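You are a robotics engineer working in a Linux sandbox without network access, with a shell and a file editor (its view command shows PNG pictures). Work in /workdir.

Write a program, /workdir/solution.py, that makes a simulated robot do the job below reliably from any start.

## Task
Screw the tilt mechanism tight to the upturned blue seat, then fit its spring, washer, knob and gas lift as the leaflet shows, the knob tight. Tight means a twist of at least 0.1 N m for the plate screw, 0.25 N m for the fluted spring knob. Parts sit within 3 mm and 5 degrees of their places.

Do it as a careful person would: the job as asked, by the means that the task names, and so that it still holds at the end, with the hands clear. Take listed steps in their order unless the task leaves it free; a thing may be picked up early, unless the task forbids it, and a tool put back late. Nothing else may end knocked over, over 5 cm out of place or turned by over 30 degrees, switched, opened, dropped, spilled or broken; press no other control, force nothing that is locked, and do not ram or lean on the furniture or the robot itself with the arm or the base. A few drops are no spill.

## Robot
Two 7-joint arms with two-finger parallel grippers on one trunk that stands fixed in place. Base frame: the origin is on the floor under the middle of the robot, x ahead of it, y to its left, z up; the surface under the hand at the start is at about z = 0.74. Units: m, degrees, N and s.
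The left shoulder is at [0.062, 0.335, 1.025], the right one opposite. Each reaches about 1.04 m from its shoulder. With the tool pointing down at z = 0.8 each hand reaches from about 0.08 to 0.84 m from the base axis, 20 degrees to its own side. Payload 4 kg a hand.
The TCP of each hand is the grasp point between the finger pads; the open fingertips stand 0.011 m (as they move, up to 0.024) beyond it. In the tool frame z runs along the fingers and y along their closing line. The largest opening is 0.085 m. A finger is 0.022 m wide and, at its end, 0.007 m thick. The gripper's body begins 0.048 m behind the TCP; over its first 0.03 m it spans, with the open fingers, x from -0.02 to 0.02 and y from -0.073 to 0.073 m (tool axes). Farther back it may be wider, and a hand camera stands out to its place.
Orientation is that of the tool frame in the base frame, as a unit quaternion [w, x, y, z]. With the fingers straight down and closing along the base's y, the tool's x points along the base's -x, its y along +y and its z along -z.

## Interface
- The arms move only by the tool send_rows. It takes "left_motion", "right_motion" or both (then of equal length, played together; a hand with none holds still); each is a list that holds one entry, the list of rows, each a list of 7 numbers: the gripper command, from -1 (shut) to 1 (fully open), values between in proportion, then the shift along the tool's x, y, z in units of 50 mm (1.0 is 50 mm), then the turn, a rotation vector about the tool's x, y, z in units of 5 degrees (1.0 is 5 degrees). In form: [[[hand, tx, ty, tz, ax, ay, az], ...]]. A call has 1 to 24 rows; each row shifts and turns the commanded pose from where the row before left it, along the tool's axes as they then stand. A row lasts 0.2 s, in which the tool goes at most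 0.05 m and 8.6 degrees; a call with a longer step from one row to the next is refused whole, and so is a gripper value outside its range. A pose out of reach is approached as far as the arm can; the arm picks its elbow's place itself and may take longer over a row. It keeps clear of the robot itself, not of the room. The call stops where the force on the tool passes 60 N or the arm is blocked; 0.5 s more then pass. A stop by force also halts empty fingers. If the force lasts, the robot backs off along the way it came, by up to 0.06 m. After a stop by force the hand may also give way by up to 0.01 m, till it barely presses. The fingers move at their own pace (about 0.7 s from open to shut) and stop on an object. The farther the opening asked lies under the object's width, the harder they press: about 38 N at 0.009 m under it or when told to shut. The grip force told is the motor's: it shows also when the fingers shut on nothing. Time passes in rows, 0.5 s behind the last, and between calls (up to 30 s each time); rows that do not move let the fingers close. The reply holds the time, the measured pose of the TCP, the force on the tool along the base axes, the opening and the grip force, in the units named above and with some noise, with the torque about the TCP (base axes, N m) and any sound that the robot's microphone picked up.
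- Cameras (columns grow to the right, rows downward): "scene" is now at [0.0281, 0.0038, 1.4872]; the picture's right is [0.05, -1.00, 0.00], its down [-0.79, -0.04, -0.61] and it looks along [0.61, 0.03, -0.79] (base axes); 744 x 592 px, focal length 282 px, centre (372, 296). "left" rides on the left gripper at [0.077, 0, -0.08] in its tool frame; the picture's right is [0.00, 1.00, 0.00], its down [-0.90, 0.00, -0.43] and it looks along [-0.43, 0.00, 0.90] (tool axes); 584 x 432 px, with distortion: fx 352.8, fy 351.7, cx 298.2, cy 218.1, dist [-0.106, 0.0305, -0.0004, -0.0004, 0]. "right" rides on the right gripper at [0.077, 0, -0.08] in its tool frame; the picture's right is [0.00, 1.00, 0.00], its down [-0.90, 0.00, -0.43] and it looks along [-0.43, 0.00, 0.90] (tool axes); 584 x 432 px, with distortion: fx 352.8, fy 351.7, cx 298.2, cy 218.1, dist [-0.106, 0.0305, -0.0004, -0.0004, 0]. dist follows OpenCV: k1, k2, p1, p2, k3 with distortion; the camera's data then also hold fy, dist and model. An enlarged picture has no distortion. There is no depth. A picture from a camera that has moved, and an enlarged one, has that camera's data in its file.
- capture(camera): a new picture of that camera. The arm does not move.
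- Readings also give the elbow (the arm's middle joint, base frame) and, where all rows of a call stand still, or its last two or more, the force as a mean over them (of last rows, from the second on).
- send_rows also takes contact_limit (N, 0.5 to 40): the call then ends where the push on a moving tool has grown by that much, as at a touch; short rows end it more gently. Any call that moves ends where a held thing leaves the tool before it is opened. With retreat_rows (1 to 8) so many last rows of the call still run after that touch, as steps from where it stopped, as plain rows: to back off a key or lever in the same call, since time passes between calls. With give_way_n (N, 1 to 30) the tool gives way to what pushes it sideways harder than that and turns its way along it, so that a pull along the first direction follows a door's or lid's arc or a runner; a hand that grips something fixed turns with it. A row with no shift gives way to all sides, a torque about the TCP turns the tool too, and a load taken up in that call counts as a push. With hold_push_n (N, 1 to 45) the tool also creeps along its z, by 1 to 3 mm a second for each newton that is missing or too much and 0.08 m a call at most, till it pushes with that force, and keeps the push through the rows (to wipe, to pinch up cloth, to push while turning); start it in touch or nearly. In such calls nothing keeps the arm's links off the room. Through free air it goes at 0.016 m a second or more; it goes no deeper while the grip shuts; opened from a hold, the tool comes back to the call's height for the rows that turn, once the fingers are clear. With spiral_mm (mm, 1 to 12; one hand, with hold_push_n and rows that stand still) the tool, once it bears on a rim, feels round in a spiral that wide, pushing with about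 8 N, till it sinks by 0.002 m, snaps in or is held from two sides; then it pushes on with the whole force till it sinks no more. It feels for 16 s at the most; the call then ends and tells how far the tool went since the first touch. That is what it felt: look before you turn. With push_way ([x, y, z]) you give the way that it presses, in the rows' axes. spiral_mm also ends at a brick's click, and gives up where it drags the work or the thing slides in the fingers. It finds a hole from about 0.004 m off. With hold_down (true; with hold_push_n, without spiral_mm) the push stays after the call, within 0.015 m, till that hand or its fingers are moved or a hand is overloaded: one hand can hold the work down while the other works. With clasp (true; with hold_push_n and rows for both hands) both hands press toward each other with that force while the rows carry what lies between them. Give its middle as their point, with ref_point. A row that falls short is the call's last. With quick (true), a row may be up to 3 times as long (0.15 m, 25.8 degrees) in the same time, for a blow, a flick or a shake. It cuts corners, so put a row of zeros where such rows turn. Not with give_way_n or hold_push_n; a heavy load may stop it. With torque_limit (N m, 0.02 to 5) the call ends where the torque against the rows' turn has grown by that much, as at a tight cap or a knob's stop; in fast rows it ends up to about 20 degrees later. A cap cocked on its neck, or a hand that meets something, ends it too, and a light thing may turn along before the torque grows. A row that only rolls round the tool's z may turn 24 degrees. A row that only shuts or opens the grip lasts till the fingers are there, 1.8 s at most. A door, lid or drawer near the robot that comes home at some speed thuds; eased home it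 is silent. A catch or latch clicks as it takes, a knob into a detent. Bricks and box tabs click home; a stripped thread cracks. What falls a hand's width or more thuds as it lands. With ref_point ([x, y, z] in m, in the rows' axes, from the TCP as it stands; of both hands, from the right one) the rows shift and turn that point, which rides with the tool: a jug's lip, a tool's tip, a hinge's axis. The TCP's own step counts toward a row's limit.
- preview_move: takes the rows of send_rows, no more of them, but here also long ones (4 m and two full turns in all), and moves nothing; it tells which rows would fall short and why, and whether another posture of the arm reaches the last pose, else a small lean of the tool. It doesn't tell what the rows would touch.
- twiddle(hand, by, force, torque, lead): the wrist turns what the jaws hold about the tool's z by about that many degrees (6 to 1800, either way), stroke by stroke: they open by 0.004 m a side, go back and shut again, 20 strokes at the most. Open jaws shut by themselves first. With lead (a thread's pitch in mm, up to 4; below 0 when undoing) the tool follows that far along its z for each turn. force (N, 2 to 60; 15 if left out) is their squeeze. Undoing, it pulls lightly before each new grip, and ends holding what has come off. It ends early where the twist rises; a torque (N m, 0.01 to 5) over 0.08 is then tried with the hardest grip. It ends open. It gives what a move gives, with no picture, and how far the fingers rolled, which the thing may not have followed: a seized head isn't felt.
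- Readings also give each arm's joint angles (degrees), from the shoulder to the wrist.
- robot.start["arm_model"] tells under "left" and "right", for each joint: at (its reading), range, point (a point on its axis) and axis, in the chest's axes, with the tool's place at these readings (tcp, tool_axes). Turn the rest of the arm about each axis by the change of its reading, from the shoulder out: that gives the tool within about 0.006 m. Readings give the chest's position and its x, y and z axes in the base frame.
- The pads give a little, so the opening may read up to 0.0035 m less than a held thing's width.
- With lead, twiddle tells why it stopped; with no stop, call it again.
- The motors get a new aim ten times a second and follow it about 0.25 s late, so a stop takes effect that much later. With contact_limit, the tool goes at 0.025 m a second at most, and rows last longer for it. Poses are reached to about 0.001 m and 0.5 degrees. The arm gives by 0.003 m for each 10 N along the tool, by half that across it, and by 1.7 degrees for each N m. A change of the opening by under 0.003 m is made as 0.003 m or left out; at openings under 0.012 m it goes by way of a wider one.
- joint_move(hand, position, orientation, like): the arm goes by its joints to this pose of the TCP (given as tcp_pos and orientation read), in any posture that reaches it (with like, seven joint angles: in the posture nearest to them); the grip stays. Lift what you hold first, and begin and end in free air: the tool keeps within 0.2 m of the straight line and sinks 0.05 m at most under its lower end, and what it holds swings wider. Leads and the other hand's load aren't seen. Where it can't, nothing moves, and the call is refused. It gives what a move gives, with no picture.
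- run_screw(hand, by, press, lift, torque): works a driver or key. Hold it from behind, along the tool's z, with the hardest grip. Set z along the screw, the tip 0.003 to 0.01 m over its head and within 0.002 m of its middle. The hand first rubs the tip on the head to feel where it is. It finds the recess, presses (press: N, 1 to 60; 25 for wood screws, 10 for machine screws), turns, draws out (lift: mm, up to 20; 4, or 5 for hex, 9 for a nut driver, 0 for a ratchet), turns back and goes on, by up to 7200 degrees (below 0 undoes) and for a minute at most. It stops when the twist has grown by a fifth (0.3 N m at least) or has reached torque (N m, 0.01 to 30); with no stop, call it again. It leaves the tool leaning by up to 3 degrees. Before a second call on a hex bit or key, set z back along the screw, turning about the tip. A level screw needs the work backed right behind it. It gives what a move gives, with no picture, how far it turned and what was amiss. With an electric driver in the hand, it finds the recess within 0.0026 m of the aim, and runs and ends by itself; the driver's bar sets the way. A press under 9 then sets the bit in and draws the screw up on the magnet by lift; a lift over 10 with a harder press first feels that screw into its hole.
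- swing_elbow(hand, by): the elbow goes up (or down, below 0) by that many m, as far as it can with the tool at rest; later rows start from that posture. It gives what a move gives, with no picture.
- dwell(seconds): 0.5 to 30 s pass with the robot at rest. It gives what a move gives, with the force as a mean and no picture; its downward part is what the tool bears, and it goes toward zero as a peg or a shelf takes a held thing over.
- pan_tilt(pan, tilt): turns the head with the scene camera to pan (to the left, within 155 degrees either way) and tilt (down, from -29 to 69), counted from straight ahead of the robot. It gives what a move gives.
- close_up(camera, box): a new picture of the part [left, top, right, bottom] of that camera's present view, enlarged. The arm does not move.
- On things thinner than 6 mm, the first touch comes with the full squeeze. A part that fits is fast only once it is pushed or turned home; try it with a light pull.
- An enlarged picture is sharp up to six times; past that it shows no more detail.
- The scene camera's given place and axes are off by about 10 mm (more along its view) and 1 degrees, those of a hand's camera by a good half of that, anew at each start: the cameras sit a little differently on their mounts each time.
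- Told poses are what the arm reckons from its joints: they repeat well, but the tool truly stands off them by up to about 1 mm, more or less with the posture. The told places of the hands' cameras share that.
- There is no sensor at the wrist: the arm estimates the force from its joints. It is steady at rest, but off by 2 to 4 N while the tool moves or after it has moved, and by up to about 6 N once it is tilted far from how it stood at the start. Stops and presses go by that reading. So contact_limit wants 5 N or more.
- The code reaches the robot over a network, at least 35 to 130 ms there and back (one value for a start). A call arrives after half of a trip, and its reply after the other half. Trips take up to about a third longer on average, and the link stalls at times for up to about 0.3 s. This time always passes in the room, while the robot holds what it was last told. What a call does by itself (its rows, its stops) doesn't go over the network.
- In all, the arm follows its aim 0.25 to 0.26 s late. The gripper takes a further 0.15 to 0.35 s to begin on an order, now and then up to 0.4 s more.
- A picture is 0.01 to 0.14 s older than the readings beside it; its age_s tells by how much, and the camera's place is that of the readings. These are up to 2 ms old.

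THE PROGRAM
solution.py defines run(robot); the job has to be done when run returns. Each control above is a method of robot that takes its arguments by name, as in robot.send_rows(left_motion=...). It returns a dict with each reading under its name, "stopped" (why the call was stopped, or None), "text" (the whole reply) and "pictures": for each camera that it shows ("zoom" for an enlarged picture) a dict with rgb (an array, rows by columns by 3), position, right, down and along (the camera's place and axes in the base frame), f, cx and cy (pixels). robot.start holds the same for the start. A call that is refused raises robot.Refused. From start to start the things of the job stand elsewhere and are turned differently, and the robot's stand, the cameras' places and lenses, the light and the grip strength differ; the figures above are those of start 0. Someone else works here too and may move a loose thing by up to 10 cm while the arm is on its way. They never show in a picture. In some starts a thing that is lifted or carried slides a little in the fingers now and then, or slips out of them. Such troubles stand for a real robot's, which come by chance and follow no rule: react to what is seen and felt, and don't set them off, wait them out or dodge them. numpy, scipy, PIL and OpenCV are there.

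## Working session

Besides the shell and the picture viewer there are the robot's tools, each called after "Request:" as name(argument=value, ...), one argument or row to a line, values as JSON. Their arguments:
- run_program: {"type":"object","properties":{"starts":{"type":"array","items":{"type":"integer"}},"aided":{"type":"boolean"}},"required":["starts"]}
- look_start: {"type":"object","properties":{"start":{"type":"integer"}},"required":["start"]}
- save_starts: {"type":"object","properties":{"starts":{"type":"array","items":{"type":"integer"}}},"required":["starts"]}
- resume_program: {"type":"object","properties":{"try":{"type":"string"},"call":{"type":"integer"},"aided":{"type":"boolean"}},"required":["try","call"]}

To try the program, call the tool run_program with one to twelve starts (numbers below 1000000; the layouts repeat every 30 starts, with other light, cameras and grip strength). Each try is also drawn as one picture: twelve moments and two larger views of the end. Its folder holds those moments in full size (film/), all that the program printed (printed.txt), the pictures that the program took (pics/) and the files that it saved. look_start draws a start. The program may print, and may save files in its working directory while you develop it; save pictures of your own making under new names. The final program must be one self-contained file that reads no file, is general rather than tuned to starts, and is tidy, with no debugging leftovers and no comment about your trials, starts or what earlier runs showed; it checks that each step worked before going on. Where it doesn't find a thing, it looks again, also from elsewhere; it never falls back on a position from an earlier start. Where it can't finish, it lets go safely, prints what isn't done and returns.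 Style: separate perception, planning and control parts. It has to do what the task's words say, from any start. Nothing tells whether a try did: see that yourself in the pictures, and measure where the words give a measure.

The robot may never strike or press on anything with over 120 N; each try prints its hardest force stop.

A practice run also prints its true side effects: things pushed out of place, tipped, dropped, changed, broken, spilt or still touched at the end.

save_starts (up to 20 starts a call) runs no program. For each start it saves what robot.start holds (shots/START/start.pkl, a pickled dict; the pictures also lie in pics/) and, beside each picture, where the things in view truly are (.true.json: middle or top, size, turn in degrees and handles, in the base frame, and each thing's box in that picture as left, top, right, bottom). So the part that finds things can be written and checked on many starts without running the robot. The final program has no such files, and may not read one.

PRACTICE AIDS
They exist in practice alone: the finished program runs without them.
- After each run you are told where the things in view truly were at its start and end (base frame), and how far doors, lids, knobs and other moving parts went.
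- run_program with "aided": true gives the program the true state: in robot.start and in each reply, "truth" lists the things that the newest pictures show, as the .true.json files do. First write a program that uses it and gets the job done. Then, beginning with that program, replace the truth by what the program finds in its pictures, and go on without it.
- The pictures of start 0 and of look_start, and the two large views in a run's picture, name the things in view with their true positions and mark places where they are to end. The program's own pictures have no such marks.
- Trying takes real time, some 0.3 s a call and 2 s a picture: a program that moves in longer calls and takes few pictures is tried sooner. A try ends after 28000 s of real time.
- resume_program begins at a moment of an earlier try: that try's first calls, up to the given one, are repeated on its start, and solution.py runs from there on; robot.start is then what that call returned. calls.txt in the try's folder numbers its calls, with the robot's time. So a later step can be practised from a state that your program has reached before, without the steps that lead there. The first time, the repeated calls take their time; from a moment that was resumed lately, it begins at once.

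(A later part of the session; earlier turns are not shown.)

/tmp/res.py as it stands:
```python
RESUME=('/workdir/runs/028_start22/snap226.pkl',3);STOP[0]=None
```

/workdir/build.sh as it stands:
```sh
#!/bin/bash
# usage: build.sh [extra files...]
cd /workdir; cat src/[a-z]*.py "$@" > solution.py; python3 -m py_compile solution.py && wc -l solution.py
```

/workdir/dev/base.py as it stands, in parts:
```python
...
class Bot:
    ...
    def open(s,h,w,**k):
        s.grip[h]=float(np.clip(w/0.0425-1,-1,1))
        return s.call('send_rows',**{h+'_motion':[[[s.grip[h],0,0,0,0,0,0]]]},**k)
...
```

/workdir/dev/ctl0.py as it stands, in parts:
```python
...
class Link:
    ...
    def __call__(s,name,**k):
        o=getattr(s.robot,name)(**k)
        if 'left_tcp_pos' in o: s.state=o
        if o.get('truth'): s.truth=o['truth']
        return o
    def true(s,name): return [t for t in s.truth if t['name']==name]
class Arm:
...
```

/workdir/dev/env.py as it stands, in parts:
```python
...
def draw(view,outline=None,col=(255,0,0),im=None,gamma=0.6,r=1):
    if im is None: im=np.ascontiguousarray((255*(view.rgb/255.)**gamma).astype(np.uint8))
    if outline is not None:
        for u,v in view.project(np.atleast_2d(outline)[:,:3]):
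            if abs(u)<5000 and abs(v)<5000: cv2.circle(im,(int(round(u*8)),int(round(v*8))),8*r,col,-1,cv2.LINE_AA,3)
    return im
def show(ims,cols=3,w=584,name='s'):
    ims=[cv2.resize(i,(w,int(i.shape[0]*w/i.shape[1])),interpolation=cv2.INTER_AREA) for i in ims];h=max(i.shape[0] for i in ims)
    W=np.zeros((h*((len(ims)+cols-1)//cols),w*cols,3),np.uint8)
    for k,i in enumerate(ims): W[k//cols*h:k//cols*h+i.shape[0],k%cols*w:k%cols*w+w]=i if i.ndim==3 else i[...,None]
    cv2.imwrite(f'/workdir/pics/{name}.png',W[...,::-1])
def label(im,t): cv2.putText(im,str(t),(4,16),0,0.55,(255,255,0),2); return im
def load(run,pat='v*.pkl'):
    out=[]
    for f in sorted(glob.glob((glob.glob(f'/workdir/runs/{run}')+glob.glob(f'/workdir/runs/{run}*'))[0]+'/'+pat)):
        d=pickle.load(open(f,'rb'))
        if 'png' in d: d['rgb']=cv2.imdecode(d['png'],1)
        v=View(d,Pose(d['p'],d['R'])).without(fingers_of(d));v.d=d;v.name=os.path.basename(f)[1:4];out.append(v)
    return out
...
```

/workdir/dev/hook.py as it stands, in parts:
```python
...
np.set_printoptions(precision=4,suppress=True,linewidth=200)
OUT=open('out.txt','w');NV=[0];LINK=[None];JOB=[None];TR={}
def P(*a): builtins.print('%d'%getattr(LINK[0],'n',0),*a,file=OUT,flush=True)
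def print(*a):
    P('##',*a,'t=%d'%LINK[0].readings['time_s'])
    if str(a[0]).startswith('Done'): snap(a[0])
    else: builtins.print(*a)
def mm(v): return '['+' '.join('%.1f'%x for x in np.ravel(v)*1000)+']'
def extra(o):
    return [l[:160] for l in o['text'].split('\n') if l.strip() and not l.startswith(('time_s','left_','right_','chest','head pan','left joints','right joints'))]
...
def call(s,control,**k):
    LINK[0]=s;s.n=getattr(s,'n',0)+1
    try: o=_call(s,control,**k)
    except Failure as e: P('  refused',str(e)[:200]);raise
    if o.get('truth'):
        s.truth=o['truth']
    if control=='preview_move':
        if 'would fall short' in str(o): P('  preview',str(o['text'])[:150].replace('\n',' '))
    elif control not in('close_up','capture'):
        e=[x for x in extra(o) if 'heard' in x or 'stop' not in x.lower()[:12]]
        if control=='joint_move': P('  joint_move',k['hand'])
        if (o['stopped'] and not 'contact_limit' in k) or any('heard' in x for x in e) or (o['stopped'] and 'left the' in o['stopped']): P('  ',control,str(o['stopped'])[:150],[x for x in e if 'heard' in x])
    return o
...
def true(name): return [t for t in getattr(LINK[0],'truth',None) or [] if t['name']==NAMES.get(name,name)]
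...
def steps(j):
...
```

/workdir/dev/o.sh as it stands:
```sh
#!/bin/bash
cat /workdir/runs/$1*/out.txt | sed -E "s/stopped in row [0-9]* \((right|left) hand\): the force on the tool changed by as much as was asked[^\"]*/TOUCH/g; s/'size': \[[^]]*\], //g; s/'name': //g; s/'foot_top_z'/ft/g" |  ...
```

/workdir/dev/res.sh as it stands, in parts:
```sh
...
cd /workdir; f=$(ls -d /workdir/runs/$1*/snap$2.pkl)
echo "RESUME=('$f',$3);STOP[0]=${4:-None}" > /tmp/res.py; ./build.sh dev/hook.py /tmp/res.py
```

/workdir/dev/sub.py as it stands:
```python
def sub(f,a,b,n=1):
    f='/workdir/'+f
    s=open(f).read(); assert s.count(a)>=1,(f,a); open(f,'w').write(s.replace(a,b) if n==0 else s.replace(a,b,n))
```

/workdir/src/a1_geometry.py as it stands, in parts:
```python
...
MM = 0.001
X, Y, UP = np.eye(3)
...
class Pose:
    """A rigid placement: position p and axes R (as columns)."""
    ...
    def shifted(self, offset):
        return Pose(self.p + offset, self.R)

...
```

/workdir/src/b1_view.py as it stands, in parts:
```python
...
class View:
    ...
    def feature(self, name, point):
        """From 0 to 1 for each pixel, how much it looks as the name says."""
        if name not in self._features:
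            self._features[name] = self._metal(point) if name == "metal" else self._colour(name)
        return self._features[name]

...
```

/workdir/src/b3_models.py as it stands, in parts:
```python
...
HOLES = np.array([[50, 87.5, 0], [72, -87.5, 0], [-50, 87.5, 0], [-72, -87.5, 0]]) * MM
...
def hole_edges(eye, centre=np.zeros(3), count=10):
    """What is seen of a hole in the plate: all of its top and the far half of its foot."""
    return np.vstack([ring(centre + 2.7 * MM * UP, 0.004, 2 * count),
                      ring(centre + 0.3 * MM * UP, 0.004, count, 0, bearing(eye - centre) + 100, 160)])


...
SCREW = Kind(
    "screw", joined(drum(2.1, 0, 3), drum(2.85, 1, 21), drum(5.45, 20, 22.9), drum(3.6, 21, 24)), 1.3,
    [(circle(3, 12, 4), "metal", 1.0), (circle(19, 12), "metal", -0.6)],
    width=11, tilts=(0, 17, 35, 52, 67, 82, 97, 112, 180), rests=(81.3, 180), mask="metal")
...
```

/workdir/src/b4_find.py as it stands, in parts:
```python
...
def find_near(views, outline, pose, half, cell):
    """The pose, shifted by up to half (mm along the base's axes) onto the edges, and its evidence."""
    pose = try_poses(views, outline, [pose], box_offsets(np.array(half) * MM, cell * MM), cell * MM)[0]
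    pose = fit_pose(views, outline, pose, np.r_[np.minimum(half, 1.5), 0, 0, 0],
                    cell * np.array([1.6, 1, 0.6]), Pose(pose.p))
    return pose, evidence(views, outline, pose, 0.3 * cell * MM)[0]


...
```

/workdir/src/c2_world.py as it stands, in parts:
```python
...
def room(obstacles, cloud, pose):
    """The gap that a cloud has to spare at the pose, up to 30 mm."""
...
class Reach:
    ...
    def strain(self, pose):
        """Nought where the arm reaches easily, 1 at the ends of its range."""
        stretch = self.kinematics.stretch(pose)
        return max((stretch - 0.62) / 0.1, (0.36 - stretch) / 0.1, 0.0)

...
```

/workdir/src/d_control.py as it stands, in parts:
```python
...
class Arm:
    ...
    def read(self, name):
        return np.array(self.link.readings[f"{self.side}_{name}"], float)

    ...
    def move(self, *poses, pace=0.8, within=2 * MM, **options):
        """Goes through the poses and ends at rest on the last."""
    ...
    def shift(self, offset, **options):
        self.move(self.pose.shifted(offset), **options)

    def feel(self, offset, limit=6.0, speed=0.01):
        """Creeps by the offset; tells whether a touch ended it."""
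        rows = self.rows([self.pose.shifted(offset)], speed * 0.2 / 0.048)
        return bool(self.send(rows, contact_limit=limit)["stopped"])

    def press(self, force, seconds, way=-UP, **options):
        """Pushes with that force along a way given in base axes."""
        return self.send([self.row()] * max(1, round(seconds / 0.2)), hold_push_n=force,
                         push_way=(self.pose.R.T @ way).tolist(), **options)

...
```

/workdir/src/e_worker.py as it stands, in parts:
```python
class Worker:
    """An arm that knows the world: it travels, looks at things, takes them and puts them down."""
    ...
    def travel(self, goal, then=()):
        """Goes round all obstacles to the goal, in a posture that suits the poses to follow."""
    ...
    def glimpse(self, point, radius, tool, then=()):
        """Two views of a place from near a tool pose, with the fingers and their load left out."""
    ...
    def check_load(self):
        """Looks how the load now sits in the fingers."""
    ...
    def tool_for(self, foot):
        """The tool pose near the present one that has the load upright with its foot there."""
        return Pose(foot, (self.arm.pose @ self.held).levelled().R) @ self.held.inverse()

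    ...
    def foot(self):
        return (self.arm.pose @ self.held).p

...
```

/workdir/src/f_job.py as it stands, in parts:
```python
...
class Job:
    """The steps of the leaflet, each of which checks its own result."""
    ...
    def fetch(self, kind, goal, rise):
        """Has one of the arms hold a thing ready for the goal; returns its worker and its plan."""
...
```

View /workdir/pics/s.png

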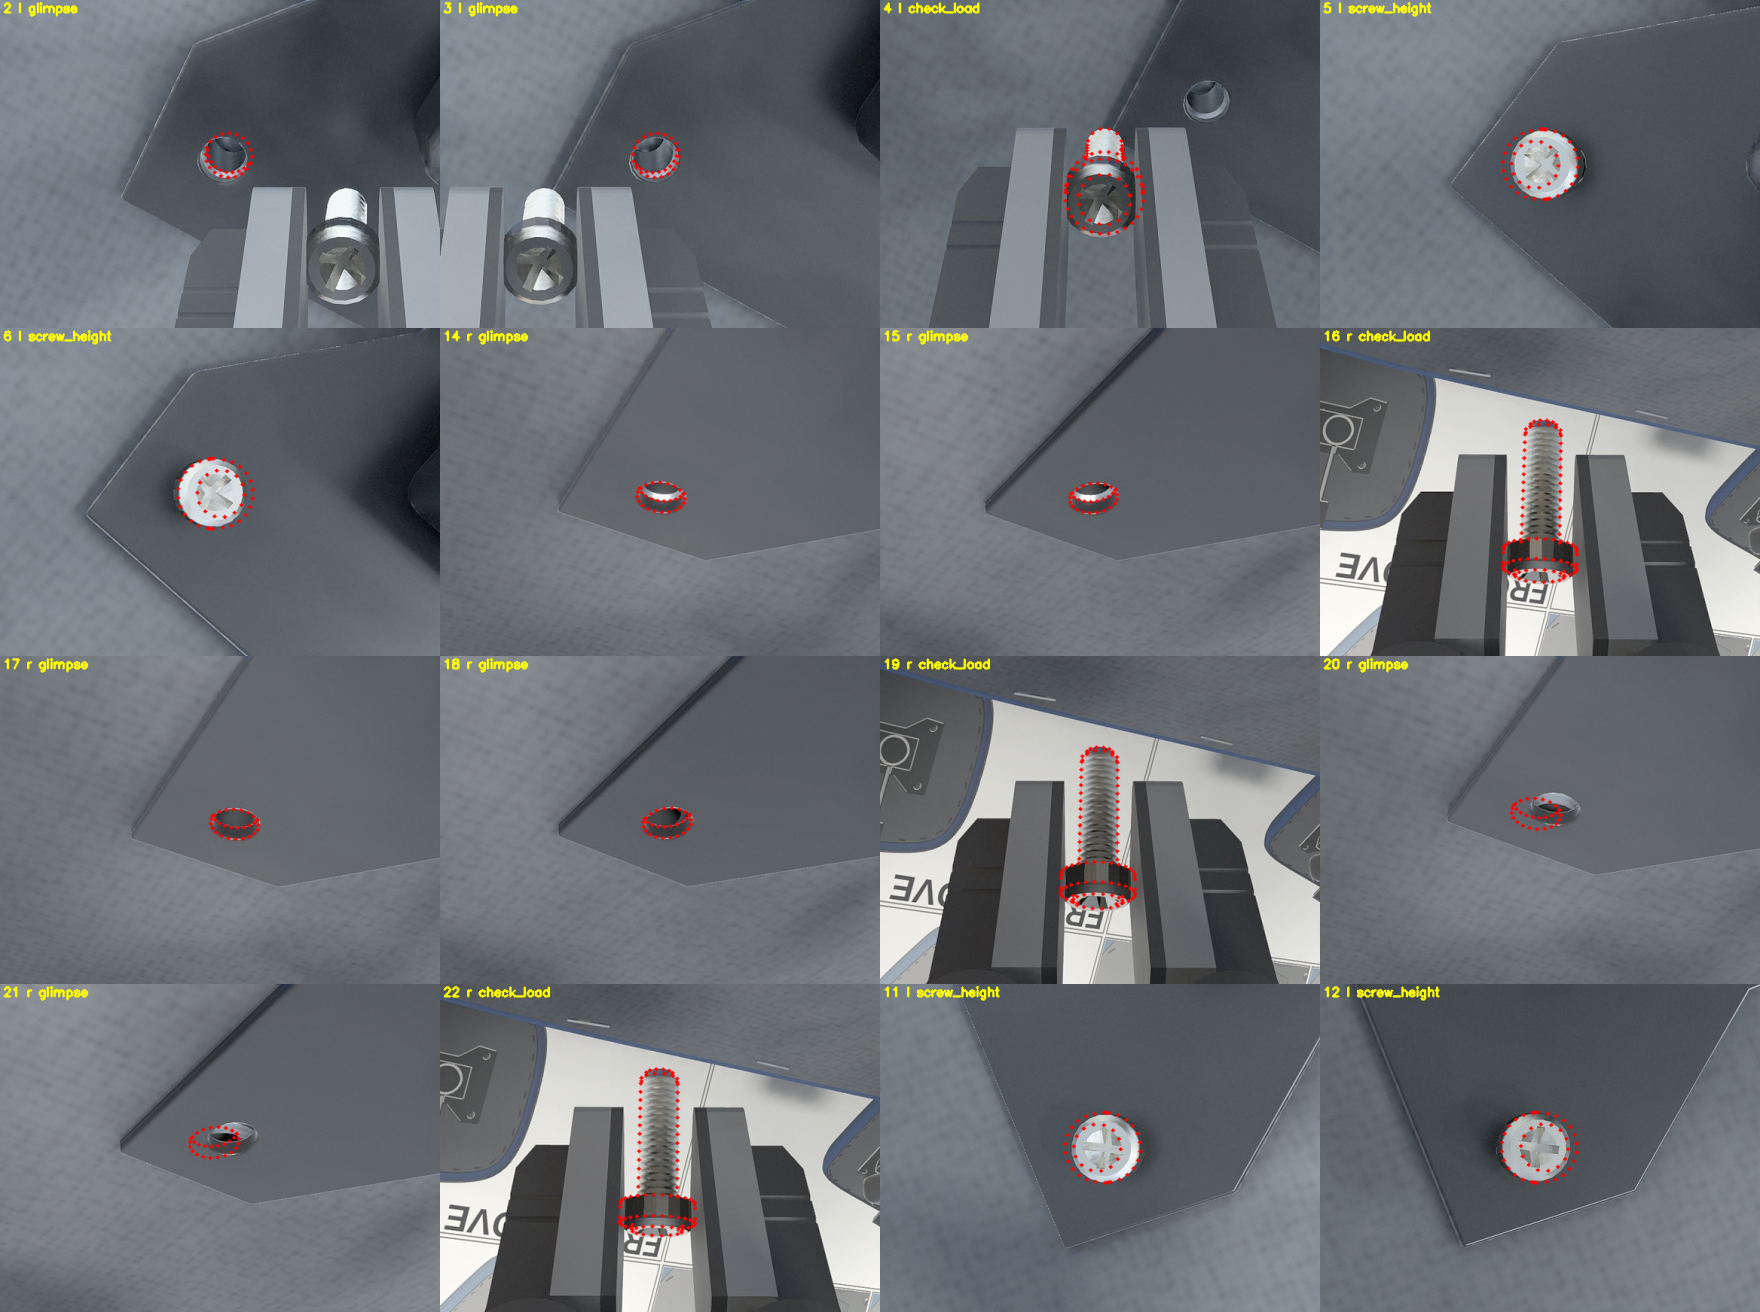

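```bash
cd /tmp/dry; for f in $(ls | sort -n); do grep -v "Done\|plan \|^  File\|^    " $f | cut -c1-140 | awk '!s[substr($0,1,40)]++' | head -5; done
```

```text
0 END pics 133 joint moves 15 [t=781 n=761 cpu=52]
1 END pics 125 joint moves 13 [t=681 n=687 cpu=53]
2 Mishap: no way was found to take the screw. [t=267 n=286 cpu=29]
2 Gave up: no way was found to take the screw. Not done: screwing the mechanism tight; fitting the spring; fitting the washer; fitting the k
2 END pics 71 joint moves 6 [t=271 n=288 cpu=170]
3 END pics 133 joint moves 7 [t=608 n=646 cpu=51]
4 END pics 121 joint moves 15 [t=648 n=643 cpu=61]
5 END pics 121 joint moves 14 [t=725 n=696 cpu=241]
6 END pics 133 joint moves 15 [t=701 n=689 cpu=121]
7 Mishap: the place cannot be seen past the hand. [t=143 n=175 cpu=5]
7 END pics 129 joint moves 12 [t=722 n=729 cpu=37]
8 END pics 113 joint moves 9 [t=604 n=596 cpu=21]
9 Mishap: the right arm cannot rise. [t=134 n=169 cpu=4]
9 Gave up: the right arm cannot rise. Not done: screwing the mechanism tight; fitting the spring; fitting the washer; fitting the knob; tigh
9 While drawing back: the right arm cannot rise. [t=134 n=217 cpu=15]
9 END pics 53 joint moves 1 [t=134 n=217 cpu=15]
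10 END pics 129 joint moves 8 [t=626 n=646 cpu=77]
11 END pics 121 joint moves 12 [t=669 n=665 cpu=110]
12 Mishap: the right arm cannot rise. [t=237 n=283 cpu=11]
12 Mishap: no screw was found. [t=423 n=603 cpu=65]
12 Mishap: no screw was found. [t=512 n=786 cpu=66]
12 Mishap: no screw was found. [t=606 n=972 cpu=69]
12 Mishap: no screw was found. [t=701 n=1158 cpu=71]
13 Mishap: the right arm cannot rise. [t=137 n=176 cpu=104]
13 Gave up: the right arm cannot rise. Not done: screwing the mechanism tight; fitting the spring; fitting the washer; fitting the knob; tig
13 While drawing back: the right arm cannot rise. [t=142 n=231 cpu=822]
13 END pics 57 joint moves 1 [t=142 n=231 cpu=822]
15 Mishap: no way was found to take the screw. [t=342 n=353 cpu=91]
15 Gave up: no way was found to take the screw. Not done: screwing the mechanism tight; fitting the spring; fitting the washer; fitting the 
15 END pics 79 joint moves 8 [t=347 n=356 cpu=115]
16 END pics 125 joint moves 11 [t=671 n=668 cpu=177]
17 END pics 117 joint moves 7 [t=605 n=619 cpu=28]
18 Mishap: no way was found to take the screw. [t=322 n=351 cpu=203]
18 Gave up: no way was found to take the screw. Not done: screwing the mechanism tight; fitting the spring; fitting the washer; fitting the 
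18 END pics 79 joint moves 6 [t=326 n=353 cpu=384]
19 Mishap: the left arm finds no way. [t=59 n=48 cpu=1]
19 Gave up: the left arm finds no way. Not done: putting the mechanism on the seat; finding the small parts; screwing the mechanism tight; f
19 END pics 12 joint moves 1 [t=62 n=53 cpu=2]
20 Mishap: no way was found to take the screw. [t=362 n=399 cpu=29]
20 Gave up: no way was found to take the screw. Not done: screwing the mechanism tight; fitting the spring; fitting the washer; fitting the 
20 END pics 83 joint moves 5 [t=365 n=401 cpu=44]
21 END pics 117 joint moves 12 [t=669 n=640 cpu=61]
23 Mishap: no way was found to take the screw. [t=332 n=369 cpu=240]
23 Gave up: no way was found to take the screw. Not done: screwing the mechanism tight; fitting the spring; fitting the washer; fitting the 
23 END pics 91 joint moves 3 [t=336 n=371 cpu=517]
24 Mishap: no way was found to take the screw. [t=354 n=388 cpu=224]
24 Gave up: no way was found to take the screw. Not done: screwing the mechanism tight; fitting the spring; fitting the washer; fitting the 
24 END pics 87 joint moves 4 [t=358 n=390 cpu=494]
25 Mishap: the place cannot be seen past the hand. [t=172 n=207 cpu=8]
25 END pics 125 joint moves 8 [t=700 n=714 cpu=166]
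26 Mishap: the left arm finds no way. [t=60 n=49 cpu=2]
26 Gave up: the left arm finds no way. Not done: putting the mechanism on the seat; finding the small parts; screwing the mechanism tight; f
26 END pics 12 joint moves 0 [t=63 n=54 cpu=3]
27 Mishap: the right arm cannot rise. [t=248 n=309 cpu=14]
27 END pics 140 joint moves 13 [t=682 n=720 cpu=58]
28 END pics 133 joint moves 14 [t=750 n=734 cpu=98]
29 END pics 125 joint moves 14 [t=690 n=673 cpu=131]
```

```bash
cd /workdir && python3 - <<'E'
exec(open('dev/sub.py').read())
sub('dev/hook.py','''    if o.get('truth'):''','''    if 'left_tcp_pos' in o:
        h=k.get('hand') or ('left' if 'left_motion' in k else 'right')
        builtins.print(s.n,'%.1f'%o['time_s'],control,h[0],len(k.get(h+'_motion',[[]])[0]),{a:b for a,b in k.items() if not a.endswith('motion') and a not in('like','orientation','position','hand','push_way')} or '',mm(o[h+'_tcp_pos']),'F',o[h+'_contact_force'],'T',o[h+'_wrist_torque'],'op',mm(o[h+'_opening']),str(o['stopped'] or '')[:40],file=TRACE,flush=True)
    if o.get('truth'):''')
sub('dev/hook.py',"OUT=open('out.txt','w')","TRACE=open('trace.txt','w');OUT=open('out.txt','w')")
E
cat > dev/x1.py <<'E'
def experiment(j):
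    hole=HOLES[3];m=j.mechanism.pose
    j.reaches={'right':j.reaches['right']}
    w,plan=j.fetch(SCREW,Pose(m(hole-.004*UP)),.022);a=w.arm
    mouth=hole+.003*UP
    hover=plan.leave.shifted((m(mouth)[2]+.014-(plan.leave@w.held).p[2])*UP)
    views=w.glimpse(m(mouth),.005,hover,[plan.leave])
    pose,q=find_near(views,lambda e:hole_edges(e,hole),m,[5,5,.3],.8);c=pose(mouth);w.check_load()
    w.travel(w.tool_for(c+.012*UP))
    def tap(d,speed=.004):
        a.shift(max(c[2]+.002-w.foot[2],0)*UP,pace=.2)
        a.move(w.tool_for(c+d+.002*UP),pace=.25,within=.2*MM);f0=w.foot
        s=a.feel(-.010*UP,5,speed);P('tap',mm(d),'start',mm(f0-c),'end',mm(w.foot-c),s,'F',a.force)
        return w.foot[2]-c[2]
    for ax in (X,Y):
        for sg in (1,-1):
            bad=0
            for d in np.arange(0 if sg>0 else .3,3.1,.3):
                z=tap(sg*d*MM*ax);bad+=z>-.0015
                if bad>=2: break
        a.shift(max(c[2]+.012-w.foot[2],0)*UP,pace=.2);w.check_load();P(true('tilt mechanism'))
    for d in ([1.5,0,0],[0,-1.8,0]):
        a.move(w.tool_for(c+np.array(d)*MM+.002*UP),pace=.25,within=.2*MM);a.feel(-.004*UP,5,.004)
        o=a.press(6,1,spiral_mm=4);P('spiral',d,mm(w.foot-c),o['stopped'],extra(o))
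        a.shift(max(c[2]+.012-w.foot[2],0)*UP,pace=.2);w.check_load();P(true('tilt mechanism'))
    views=w.glimpse(m(mouth),.005,hover,[plan.leave]);pose,q=find_near(views,lambda e:hole_edges(e,hole),m,[5,5,.3],.8)
Job.steps=lambda j:(steps(j),[('x',lambda:experiment(j))])[1]
Job.stand_clear=lambda j:None
E
echo "RESUME=('/workdir/runs/028_start22/snap226.pkl',3)" > /tmp/res.py; ./build.sh dev/hook.py /tmp/res.py dev/x1.py
```

```text
2299 solution.py
```

Request:
resume_program(
  try="028_start22",
  call=226,
  aided=true,
)

```text
start 22: the program ran to its end; ended at 826 s after 213 calls; force stops 0; side effects: seat screw3 is still touched; picture: runs/030_start22/film.png
truly, at the start (base frame, m): blue task seat middle [0.648, 0.034, 0.767], turned -90.0 degrees; small tilt mechanism middle [0.608, 0.367, 0.798], turned -90.0 degrees; tilt spring middle [0.568, -0.231, 0.77], turned -90.0 degrees; spring washer middle [0.568, -0.351, 0.762], turned -90.0 degrees; short gas lift middle [0.753, 0.314, 0.871], turned -90.0 degrees; plate screw middle [0.503, -0.225, 0.761], turned -90.0 degrees; plate screw middle [0.542, -0.3, 0.753], turned 132.0 degrees; plate screw middle [0.647, -0.405, 0.744], turned 25.0 degrees; plate screw middle [0.503, -0.357, 0.761], turned -90.0 degrees; fluted spring knob middle [0.633, -0.291, 0.771], turned -90.0 degrees; electric cross screwdriver middle [0.756, -0.248, 0.899], turned -90.0 degrees; knob board middle [0.578, -0.291, 0.753], turned -90.0 degrees; cross screwdriver middle [0.757, -0.334, 0.841], turned -90.0 degrees; way bar (green end pushed in: it drives in; red: o middle [0.752, -0.248, 0.848], slid to 0.005 (shut -0.005, open 0.005); electric cross screwdriver shaft middle [0.757, -0.248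, 0.795], turned to -0.1 degrees (shut 0.0, open 360.0); tool block middle [0.757, -0.291, 0.775], turned -90.0 degrees
truly, at the end (base frame, m): blue task seat middle [0.646, 0.033, 0.767], turned -90.0 degrees; small tilt mechanism middle [0.686, 0.032, 0.844], turned -90.0 degrees; tilt spring middle [0.568, -0.231, 0.77], turned -90.0 degrees; spring washer middle [0.568, -0.351, 0.762], turned -90.0 degrees; short gas lift middle [0.753, 0.314, 0.871], turned -90.0 degrees; plate screw middle [0.595, -0.055, 0.823], turned -90.0 degrees; fluted spring knob middle [0.633, -0.291, 0.771], turned -90.0 degrees; electric cross screwdriver middle [0.756, -0.248, 0.899], turned -90.0 degrees; knob board middle [0.578, -0.291, 0.753], turned -90.0 degrees; tool block middle [0.757, -0.291, 0.775], turned -90.0 degrees; seat leaflet middle [0.953, 0.035, 0.873], turned -90.0 degrees; mechanism board middle [0.638, 0.369, 0.764], turned -90.0 degrees
truly, parts that move: way bar (green end pushed in: it drives in; red: o slides from -5 (shut) to 5 (open) mm: 5 at the start, 5 to 5 on the way, 5 at the end; electric cross screwdriver shaft turns from 0 (shut) to 360 (open) degrees: -0.1 at the start, -0.1 to -0.1 on the way, -0.1 at the end
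```

```bash
cd /workdir; dev/o.sh 030 250
```

```text
226 plan right screw [502.8 -356.9 761.5] final cost 0.2 2 0 w [11.0]
231  near pick v1-1 [0.0 0.8 -0.7] q 0.57
237  took screw op [10.8] off [-0.4 0.3 -0.4] F [0.2 0.3 0.9]
246  near experiment v2-3 [0.6 0.7 0.4] q 0.68
247  held screw v4-4 foot [0.6 -0.6 0.4] turn 2.4 q 0.59 err [0.4 -0.1 0.1] tilt 3/3
254 tap [0.0 0.0 0.0] start [-0.7 -0.3 1.3] end [-0.5 -0.4 -8.6] False F [0.6 0.9 1.3]
259 tap [0.3 0.0 0.0] start [0.2 -0.1 2.2] end [0.0 0.0 -8.3] False F [0.2 0.6 0.9]
264 tap [0.6 0.0 0.0] start [0.0 -0.5 1.4] end [0.1 0.3 -8.3] False F [-0.7  0.5  0.7]
269 tap [0.9 0.0 0.0] start [0.9 -0.0 2.4] end [-0.3 0.4 -8.9] False F [-0.2  0.2  0.4]
274 tap [1.2 0.0 0.0] start [0.8 -0.2 2.2] end [0.6 -0.3 -7.5] False F [-0.6  0.9 -0.3]
279 tap [1.5 0.0 0.0] start [1.7 -0.4 2.4] end [2.0 -0.2 -0.2] True F [-1.4  0.7  0.6]
284 tap [1.8 0.0 0.0] start [2.2 -0.5 1.9] end [2.1 0.1 -0.1] True F [0.5 1.1 0.9]
289 tap [-0.3 -0.0 -0.0] start [-0.2 -0.2 1.5] end [-0.1 -0.3 -8.7] False F [0.2 0.  2.4]
294 tap [-0.6 -0.0 -0.0] start [-0.6 0.6 2.4] end [-0.8 0.8 -8.5] False F [0.  0.8 0.6]
299 tap [-0.9 -0.0 -0.0] start [-0.9 -0.4 1.9] end [-1.2 -0.6 -8.3] False F [0.5 0.9 1.5]
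303 tap [-1.2 -0.0 -0.0] start [-1.4 -0.1 1.8] end [-1.8 0.7 -2.9] True F [0.8 0.1 1.1]
308 tap [-1.5 -0.0 -0.0] start [-2.0 -0.2 2.1] end [-1.8 -0.1 -2.8] True F [-0.4  0.7  2.1]
313 tap [-1.8 -0.0 -0.0] start [-2.1 0.3 2.1] end [-2.0 -0.0 -3.1] True F [0.9 1.3 1.7]
316 tap [-2.1 -0.0 -0.0] start [-2.3 0.2 2.0] end [-1.9 0.1 -3.0] True F [0.4 0.6 1.4]
320 tap [-2.4 -0.0 -0.0] start [-2.2 -0.1 2.0] end [-2.2 -0.0 -3.0] True F [-0.4  0.9  1.9]
325 tap [-2.7 -0.0 -0.0] start [-2.6 -0.0 1.3] end [-2.2 -0.1 -3.0] True F [ 1.7 -0.7  1.4]
330 tap [-3.0 -0.0 -0.0] start [-3.5 -0.0 1.5] end [-2.9 -0.0 -2.9] True F [-0.1  0.9  0.7]
332  held screw v5-5 foot [-0.2 -0.1 0.1] turn 0.9 q 0.55 err [0.8 -0.6 0.3] tilt 1/0
332 [{'small tilt mechanism', 'centre': [0.687, 0.033, 0.844], 'yaw': -91.0, 'tilt': 0, ft: [0.795, 0.893]}]
337 tap [0.0 0.0 0.0] start [0.2 -0.8 1.2] end [-0.0 -0.5 -8.9] False F [-1.4  0.6  1.2]
342 tap [0.0 0.3 0.0] start [-0.4 0.2 2.0] end [-0.3 0.5 -8.2] False F [0.  1.3 0.5]
347 tap [0.0 0.6 0.0] start [-0.3 0.8 1.6] end [-0.4 0.4 -8.4] False F [0.1 0.3 0.2]
352 tap [0.0 0.9 0.0] start [-0.9 1.4 1.5] end [-0.9 1.6 -2.7] True F [1.1 0.4 1.6]
357 tap [0.0 1.2 0.0] start [-0.1 0.2 1.7] end [-0.2 0.6 -8.3] False F [-0.3  0.1  0.8]
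362 tap [0.0 1.5 0.0] start [-0.3 1.8 2.0] end [-0.1 2.1 -2.6] True F [-0.3 -0.2  1. ]
367 tap [0.0 1.8 0.0] start [-0.7 2.5 2.0] end [-0.6 2.5 1.5] True F [-0.9  0.8  1.8]
372 tap [0.0 2.1 0.0] start [0.1 1.4 1.8] end [-0.0 1.4 -1.2] True F [-1.   0.9  1.4]
377 tap [-0.0 -0.3 -0.0] start [0.4 0.2 1.9] end [0.1 0.3 -8.5] False F [0.3 0.9 0.9]
382 tap [-0.0 -0.6 -0.0] start [0.2 -0.5 1.7] end [-0.4 -0.7 -7.9] False F [-0.7  0.3  1.2]
387 tap [-0.0 -0.9 -0.0] start [-0.3 -1.2 1.6] end [0.2 -1.0 -7.9] False F [0.2 0.7 0.3]
392 tap [-0.0 -1.2 -0.0] start [-0.0 -0.5 2.0] end [-0.0 -0.6 -8.1] False F [0.2 0.8 0.9]
397 tap [-0.0 -1.5 -0.0] start [-0.7 -1.9 2.6] end [-0.7 -1.2 -8.2] False F [-1.  -0.7 -0.1]
402 tap [-0.0 -1.8 -0.0] start [-0.9 -1.5 1.3] end [-0.7 -1.1 -8.6] False F [-0.8  0.6  1.3]
407 tap [-0.0 -2.1 -0.0] start [-0.4 -2.2 1.7] end [-0.5 -1.4 -7.9] False F [0.6 0.8 1.4]
412 tap [-0.0 -2.4 -0.0] start [-0.4 -2.8 2.1] end [-0.2 -2.6 1.7] True F [0.  0.  0.4]
417 tap [-0.0 -2.7 -0.0] start [0.5 -2.8 2.2] end [0.5 -2.7 1.8] True F [-1.   0.2  0.8]
419  held screw v6-6 foot [-0.3 -0.0 -0.6] turn 1.0 q 0.55 err [0.3 -1.2 1.6] tilt 1/1
419 [{'small tilt mechanism', 'centre': [0.687, 0.033, 0.844], 'yaw': -91.0, 'tilt': 0, ft: [0.795, 0.893]}]
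424    send_rows stopped in row 5 (right hand): it sank and bears again, or is held from two sides; the commanded pose is now the measured one []
424 spiral [1.5, 0, 0] [1.1 -1.5 -13.2] stopped in row 5 (right hand): it sank and bears again, or is held from two sides; the commanded pose is now the measured one ['the right tool went since the first touch: [-0.0003, -0.0014, -0.0143]', 'stopped 
426  held screw v7-7 foot [-0.3 -0.7 -0.2] turn 0.7 q 0.52 err [0.4 -1.6 2.4] tilt 1/1
426 [{'small tilt mechanism', 'centre': [0.687, 0.033, 0.844], 'yaw': -90.0, 'tilt': 0, ft: [0.795, 0.893]}]
431    send_rows stopped in row 5 (right hand): it sank and bears again, or is held from two sides; the commanded pose is now the measured one []
431 spiral [0, -1.8, 0] [-1.1 -1.9 -14.2] stopped in row 5 (right hand): it sank and bears again, or is held from two sides; the commanded pose is now the measured one ['the right tool went since the first touch: [-0.0004, -0.0001, -0.0002]', 'stoppe
433  held screw v8-8 foot [0.2 0.6 -0.7] turn 1.0 q 0.57 err [-0.1 -1.0 0.9] tilt 2/1
433 [{'small tilt mechanism', 'centre': [0.686, 0.032, 0.844], 'yaw': -90.0, 'tilt': 0, ft: [0.795, 0.893]}]
439  near experiment v9-10 [-2.1 0.2 0.2] q 0.67
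439 ## Done: x. t=825
```

```bash
cd /workdir && cat > /tmp/t.py <<'E'
exec(open('/workdir/dev/env.py').read())
F={f[0]:f for f in pickle.load(open('/workdir/runs/029_start22/fits.pkl','rb'))};ims=[]
for k in (27,28,29,35,36,37):
    v=load('029','v%03d.pkl'%k)[0];ims.append(label(draw(v,F[k][1]),k))
for k in (27,28,29,35,36,37):
    v=load('029','v%03d.pkl'%k)[0];ims.append(np.uint8(255*v.feature('metal',F[k][2][0])))
for k in (38,39,40,41):
    v=load('029','v%03d.pkl'%k)[0];ims.append(label(draw(v),k))
ims+=[ims[-1]*0]*2
for k in (38,39,40,41):
    v=load('029','v%03d.pkl'%k)[0];ims.append(np.uint8(255*v.feature('metal',v.d['point'])))
show(ims,6,310)
E
python3 /tmp/t.py
```

```text
(no output)
```

View /workdir/pics/s.png

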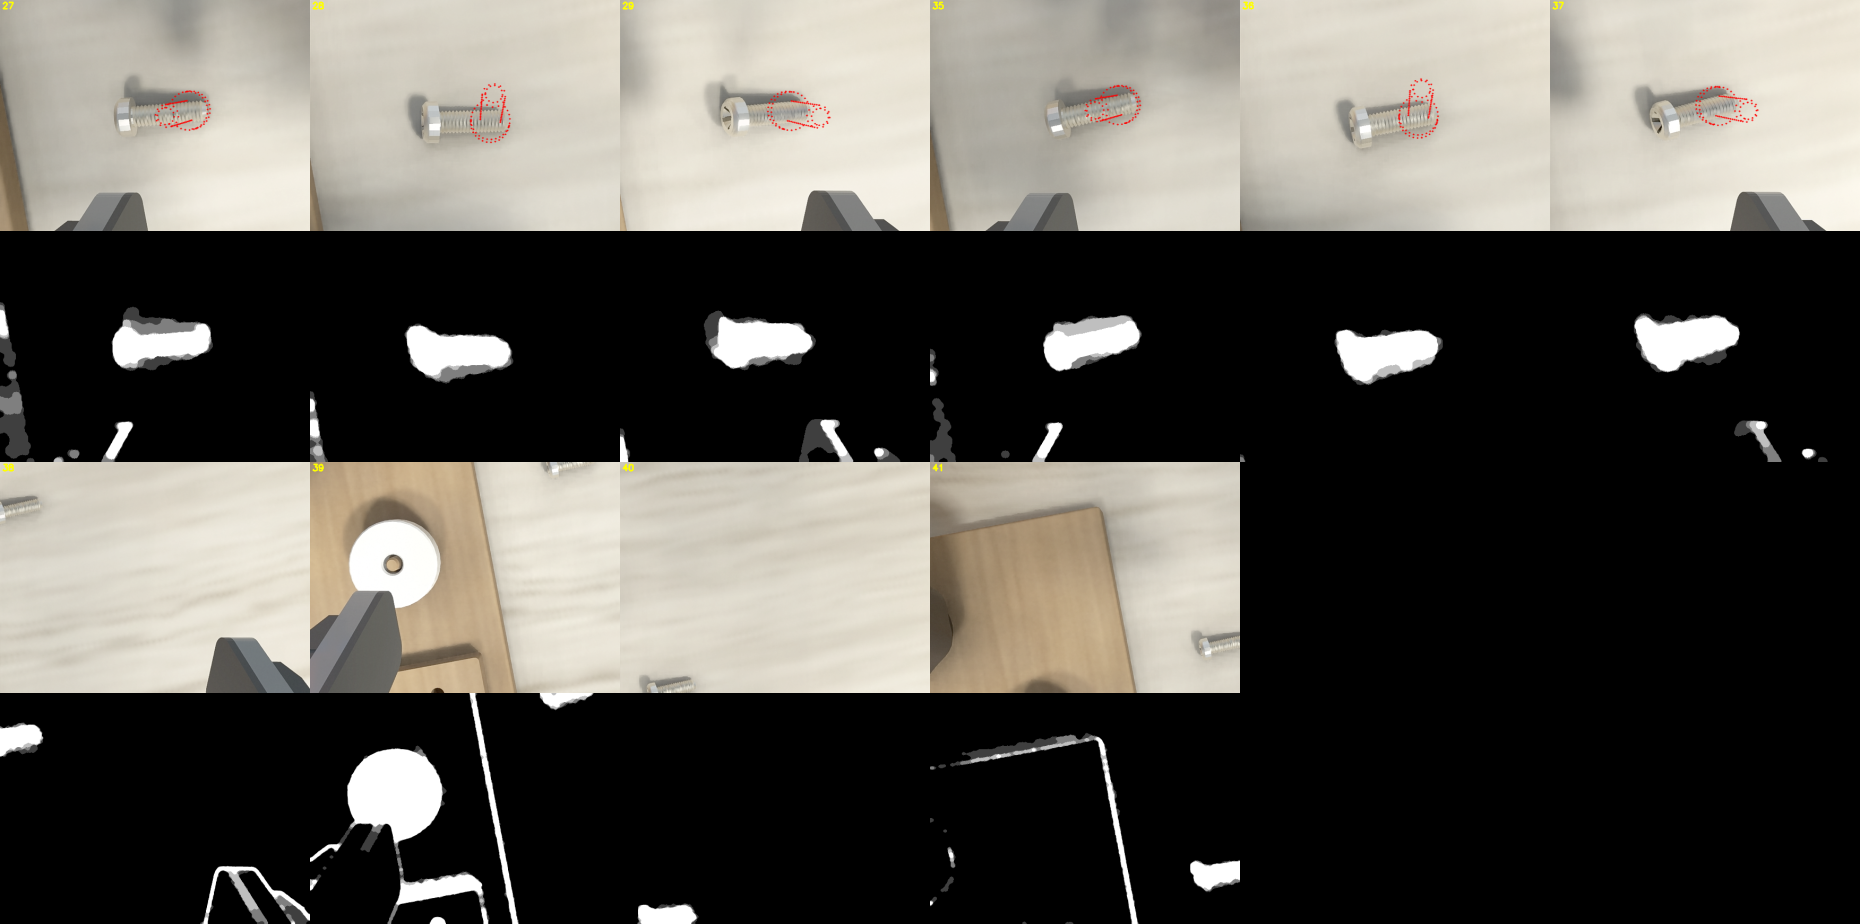

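```bash
cd /workdir && cat >> dev/dry_stubs.py <<'E'
_tr=Worker.travel
def _travel(s,goal,then=()):
    try: return _tr(s,goal,then)
    except Failure as e:
        if VERB:
            f=sys._getframe(1);builtins.print('   travel failed in',f.f_code.co_name,f.f_back.f_code.co_name,e,'from',s.arm.pose.p,s.arm.pose.axis,np.degrees(s.arm.posture).round(),'to',goal.p,goal.axis,'strain',[round(s.reach.strain(p),2) for p in [s.arm.pose,goal,*then]][:6],'room',round(room(s.obstacles,s.cloud,s.arm.pose),4),round(room(s.obstacles,s.cloud,goal),4))
        if '-x' in sys.argv: sys.exit()
        raise
Worker.travel=_travel
E
for s in 19 26 9 12 27; do timeout 100 python3 dev/dry.py $s -v -x 2>&1 | tail -3 | cut -c1-330; done; python3 - <<'E'
import pickle
for s in (19,26): print([(n,p.round(3)) for n,p,R in pickle.load(open(f'/workdir/dev/lay_{s}.pkl','rb'))[:2]])
E
```

```text
19 Done: finding the parts. [t=56 n=45 cpu=1]
   travel failed in measure mount_mechanism the left arm finds no way from [0.4  0.47 1.14] [ 0.174  0.    -0.985] [[-32.   1.  -6.  89.  -4.  81.  27.]] to [ 0.683 -0.044  0.943] [ 0.    -0.208 -0.978] strain [0.0, np.float64(1.1), np.float64(1.02)] room 0.03 0.03
26 Done: finding the parts. [t=57 n=46 cpu=1]
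   travel failed in measure mount_mechanism the left arm finds no way from [0.4  0.47 1.14] [ 0.174 -0.    -0.985] [[-34.   1.  -8.  89.  -4.  81.  27.]] to [ 0.683 -0.044  0.943] [ 0.    -0.208 -0.978] strain [0.0, np.float64(1.1), np.float64(1.02)] room 0.03 0.03
9   plan left screw 58 True 2.0 [t=134 n=163 cpu=4]
   travel failed in park use the right arm cannot rise from [ 0.467 -0.254  0.809] [ 0.339  0.253 -0.906] [[-35.  41. -49. 132. 102.  15. -63.]] to [ 0.4  -0.47  1.14] [ 0.174 -0.    -0.985] strain [np.float64(0.5), 0.0] room 0.03 0.03
   travel failed in park stand_clear the right arm cannot rise from [ 0.467 -0.254  0.809] [ 0.339  0.253 -0.906] [[-35.  41. -49. 132. 102.  15. -63.]] to [ 0.4  -0.47  1.14] [ 0.174 -0.    -0.985] strain [np.float64(0.5), 0.0] room 0.03 0.03
12   plan left screw 54 True 1.4 [t=173 n=208 cpu=9]
12   plan right screw 82 True 2.7 [t=204 n=246 cpu=10]
   travel failed in survey screw_height the right arm cannot rise from [0.703 0.008 0.853] [ 0.568  0.328 -0.755] [[ 23.  47.  -6.  89.  24.   3. 161.]] to [ 0.729 -0.029  0.887] [ 0.153  0.081 -0.985] strain [0.0, np.float64(0.84), np.float64(0.84)] room -0.0042 0.03
27 Done: putting the mechanism on the seat. [t=88 n=90 cpu=2]
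   travel failed in survey search the right arm cannot rise from [ 0.46  -0.344  0.818] [ 0.39   0.164 -0.906] [[-27.  29. -17. 135.  62.  -7. -28.]] to [ 0.393 -0.382  0.886] [ 0.383  0.178 -0.906] strain [np.float64(0.68), np.float64(0.85)] room 0.03 0.03
   travel failed in park stand_clear the right arm cannot rise from [ 0.46  -0.344  0.818] [ 0.39   0.164 -0.906] [[-27.  29. -17. 135.  62.  -7. -28.]] to [ 0.4  -0.47  1.14] [ 0.174 -0.    -0.985] strain [np.float64(0.68), 0.0] room 0.03 0.03
[('seat', array([ 0.683, -0.072,  0.795])), ('tilt mechanism', array([0.598, 0.27 , 0.749]))]
[('seat', array([ 0.683, -0.072,  0.795])), ('tilt mechanism', array([0.599, 0.267, 0.749]))]
```

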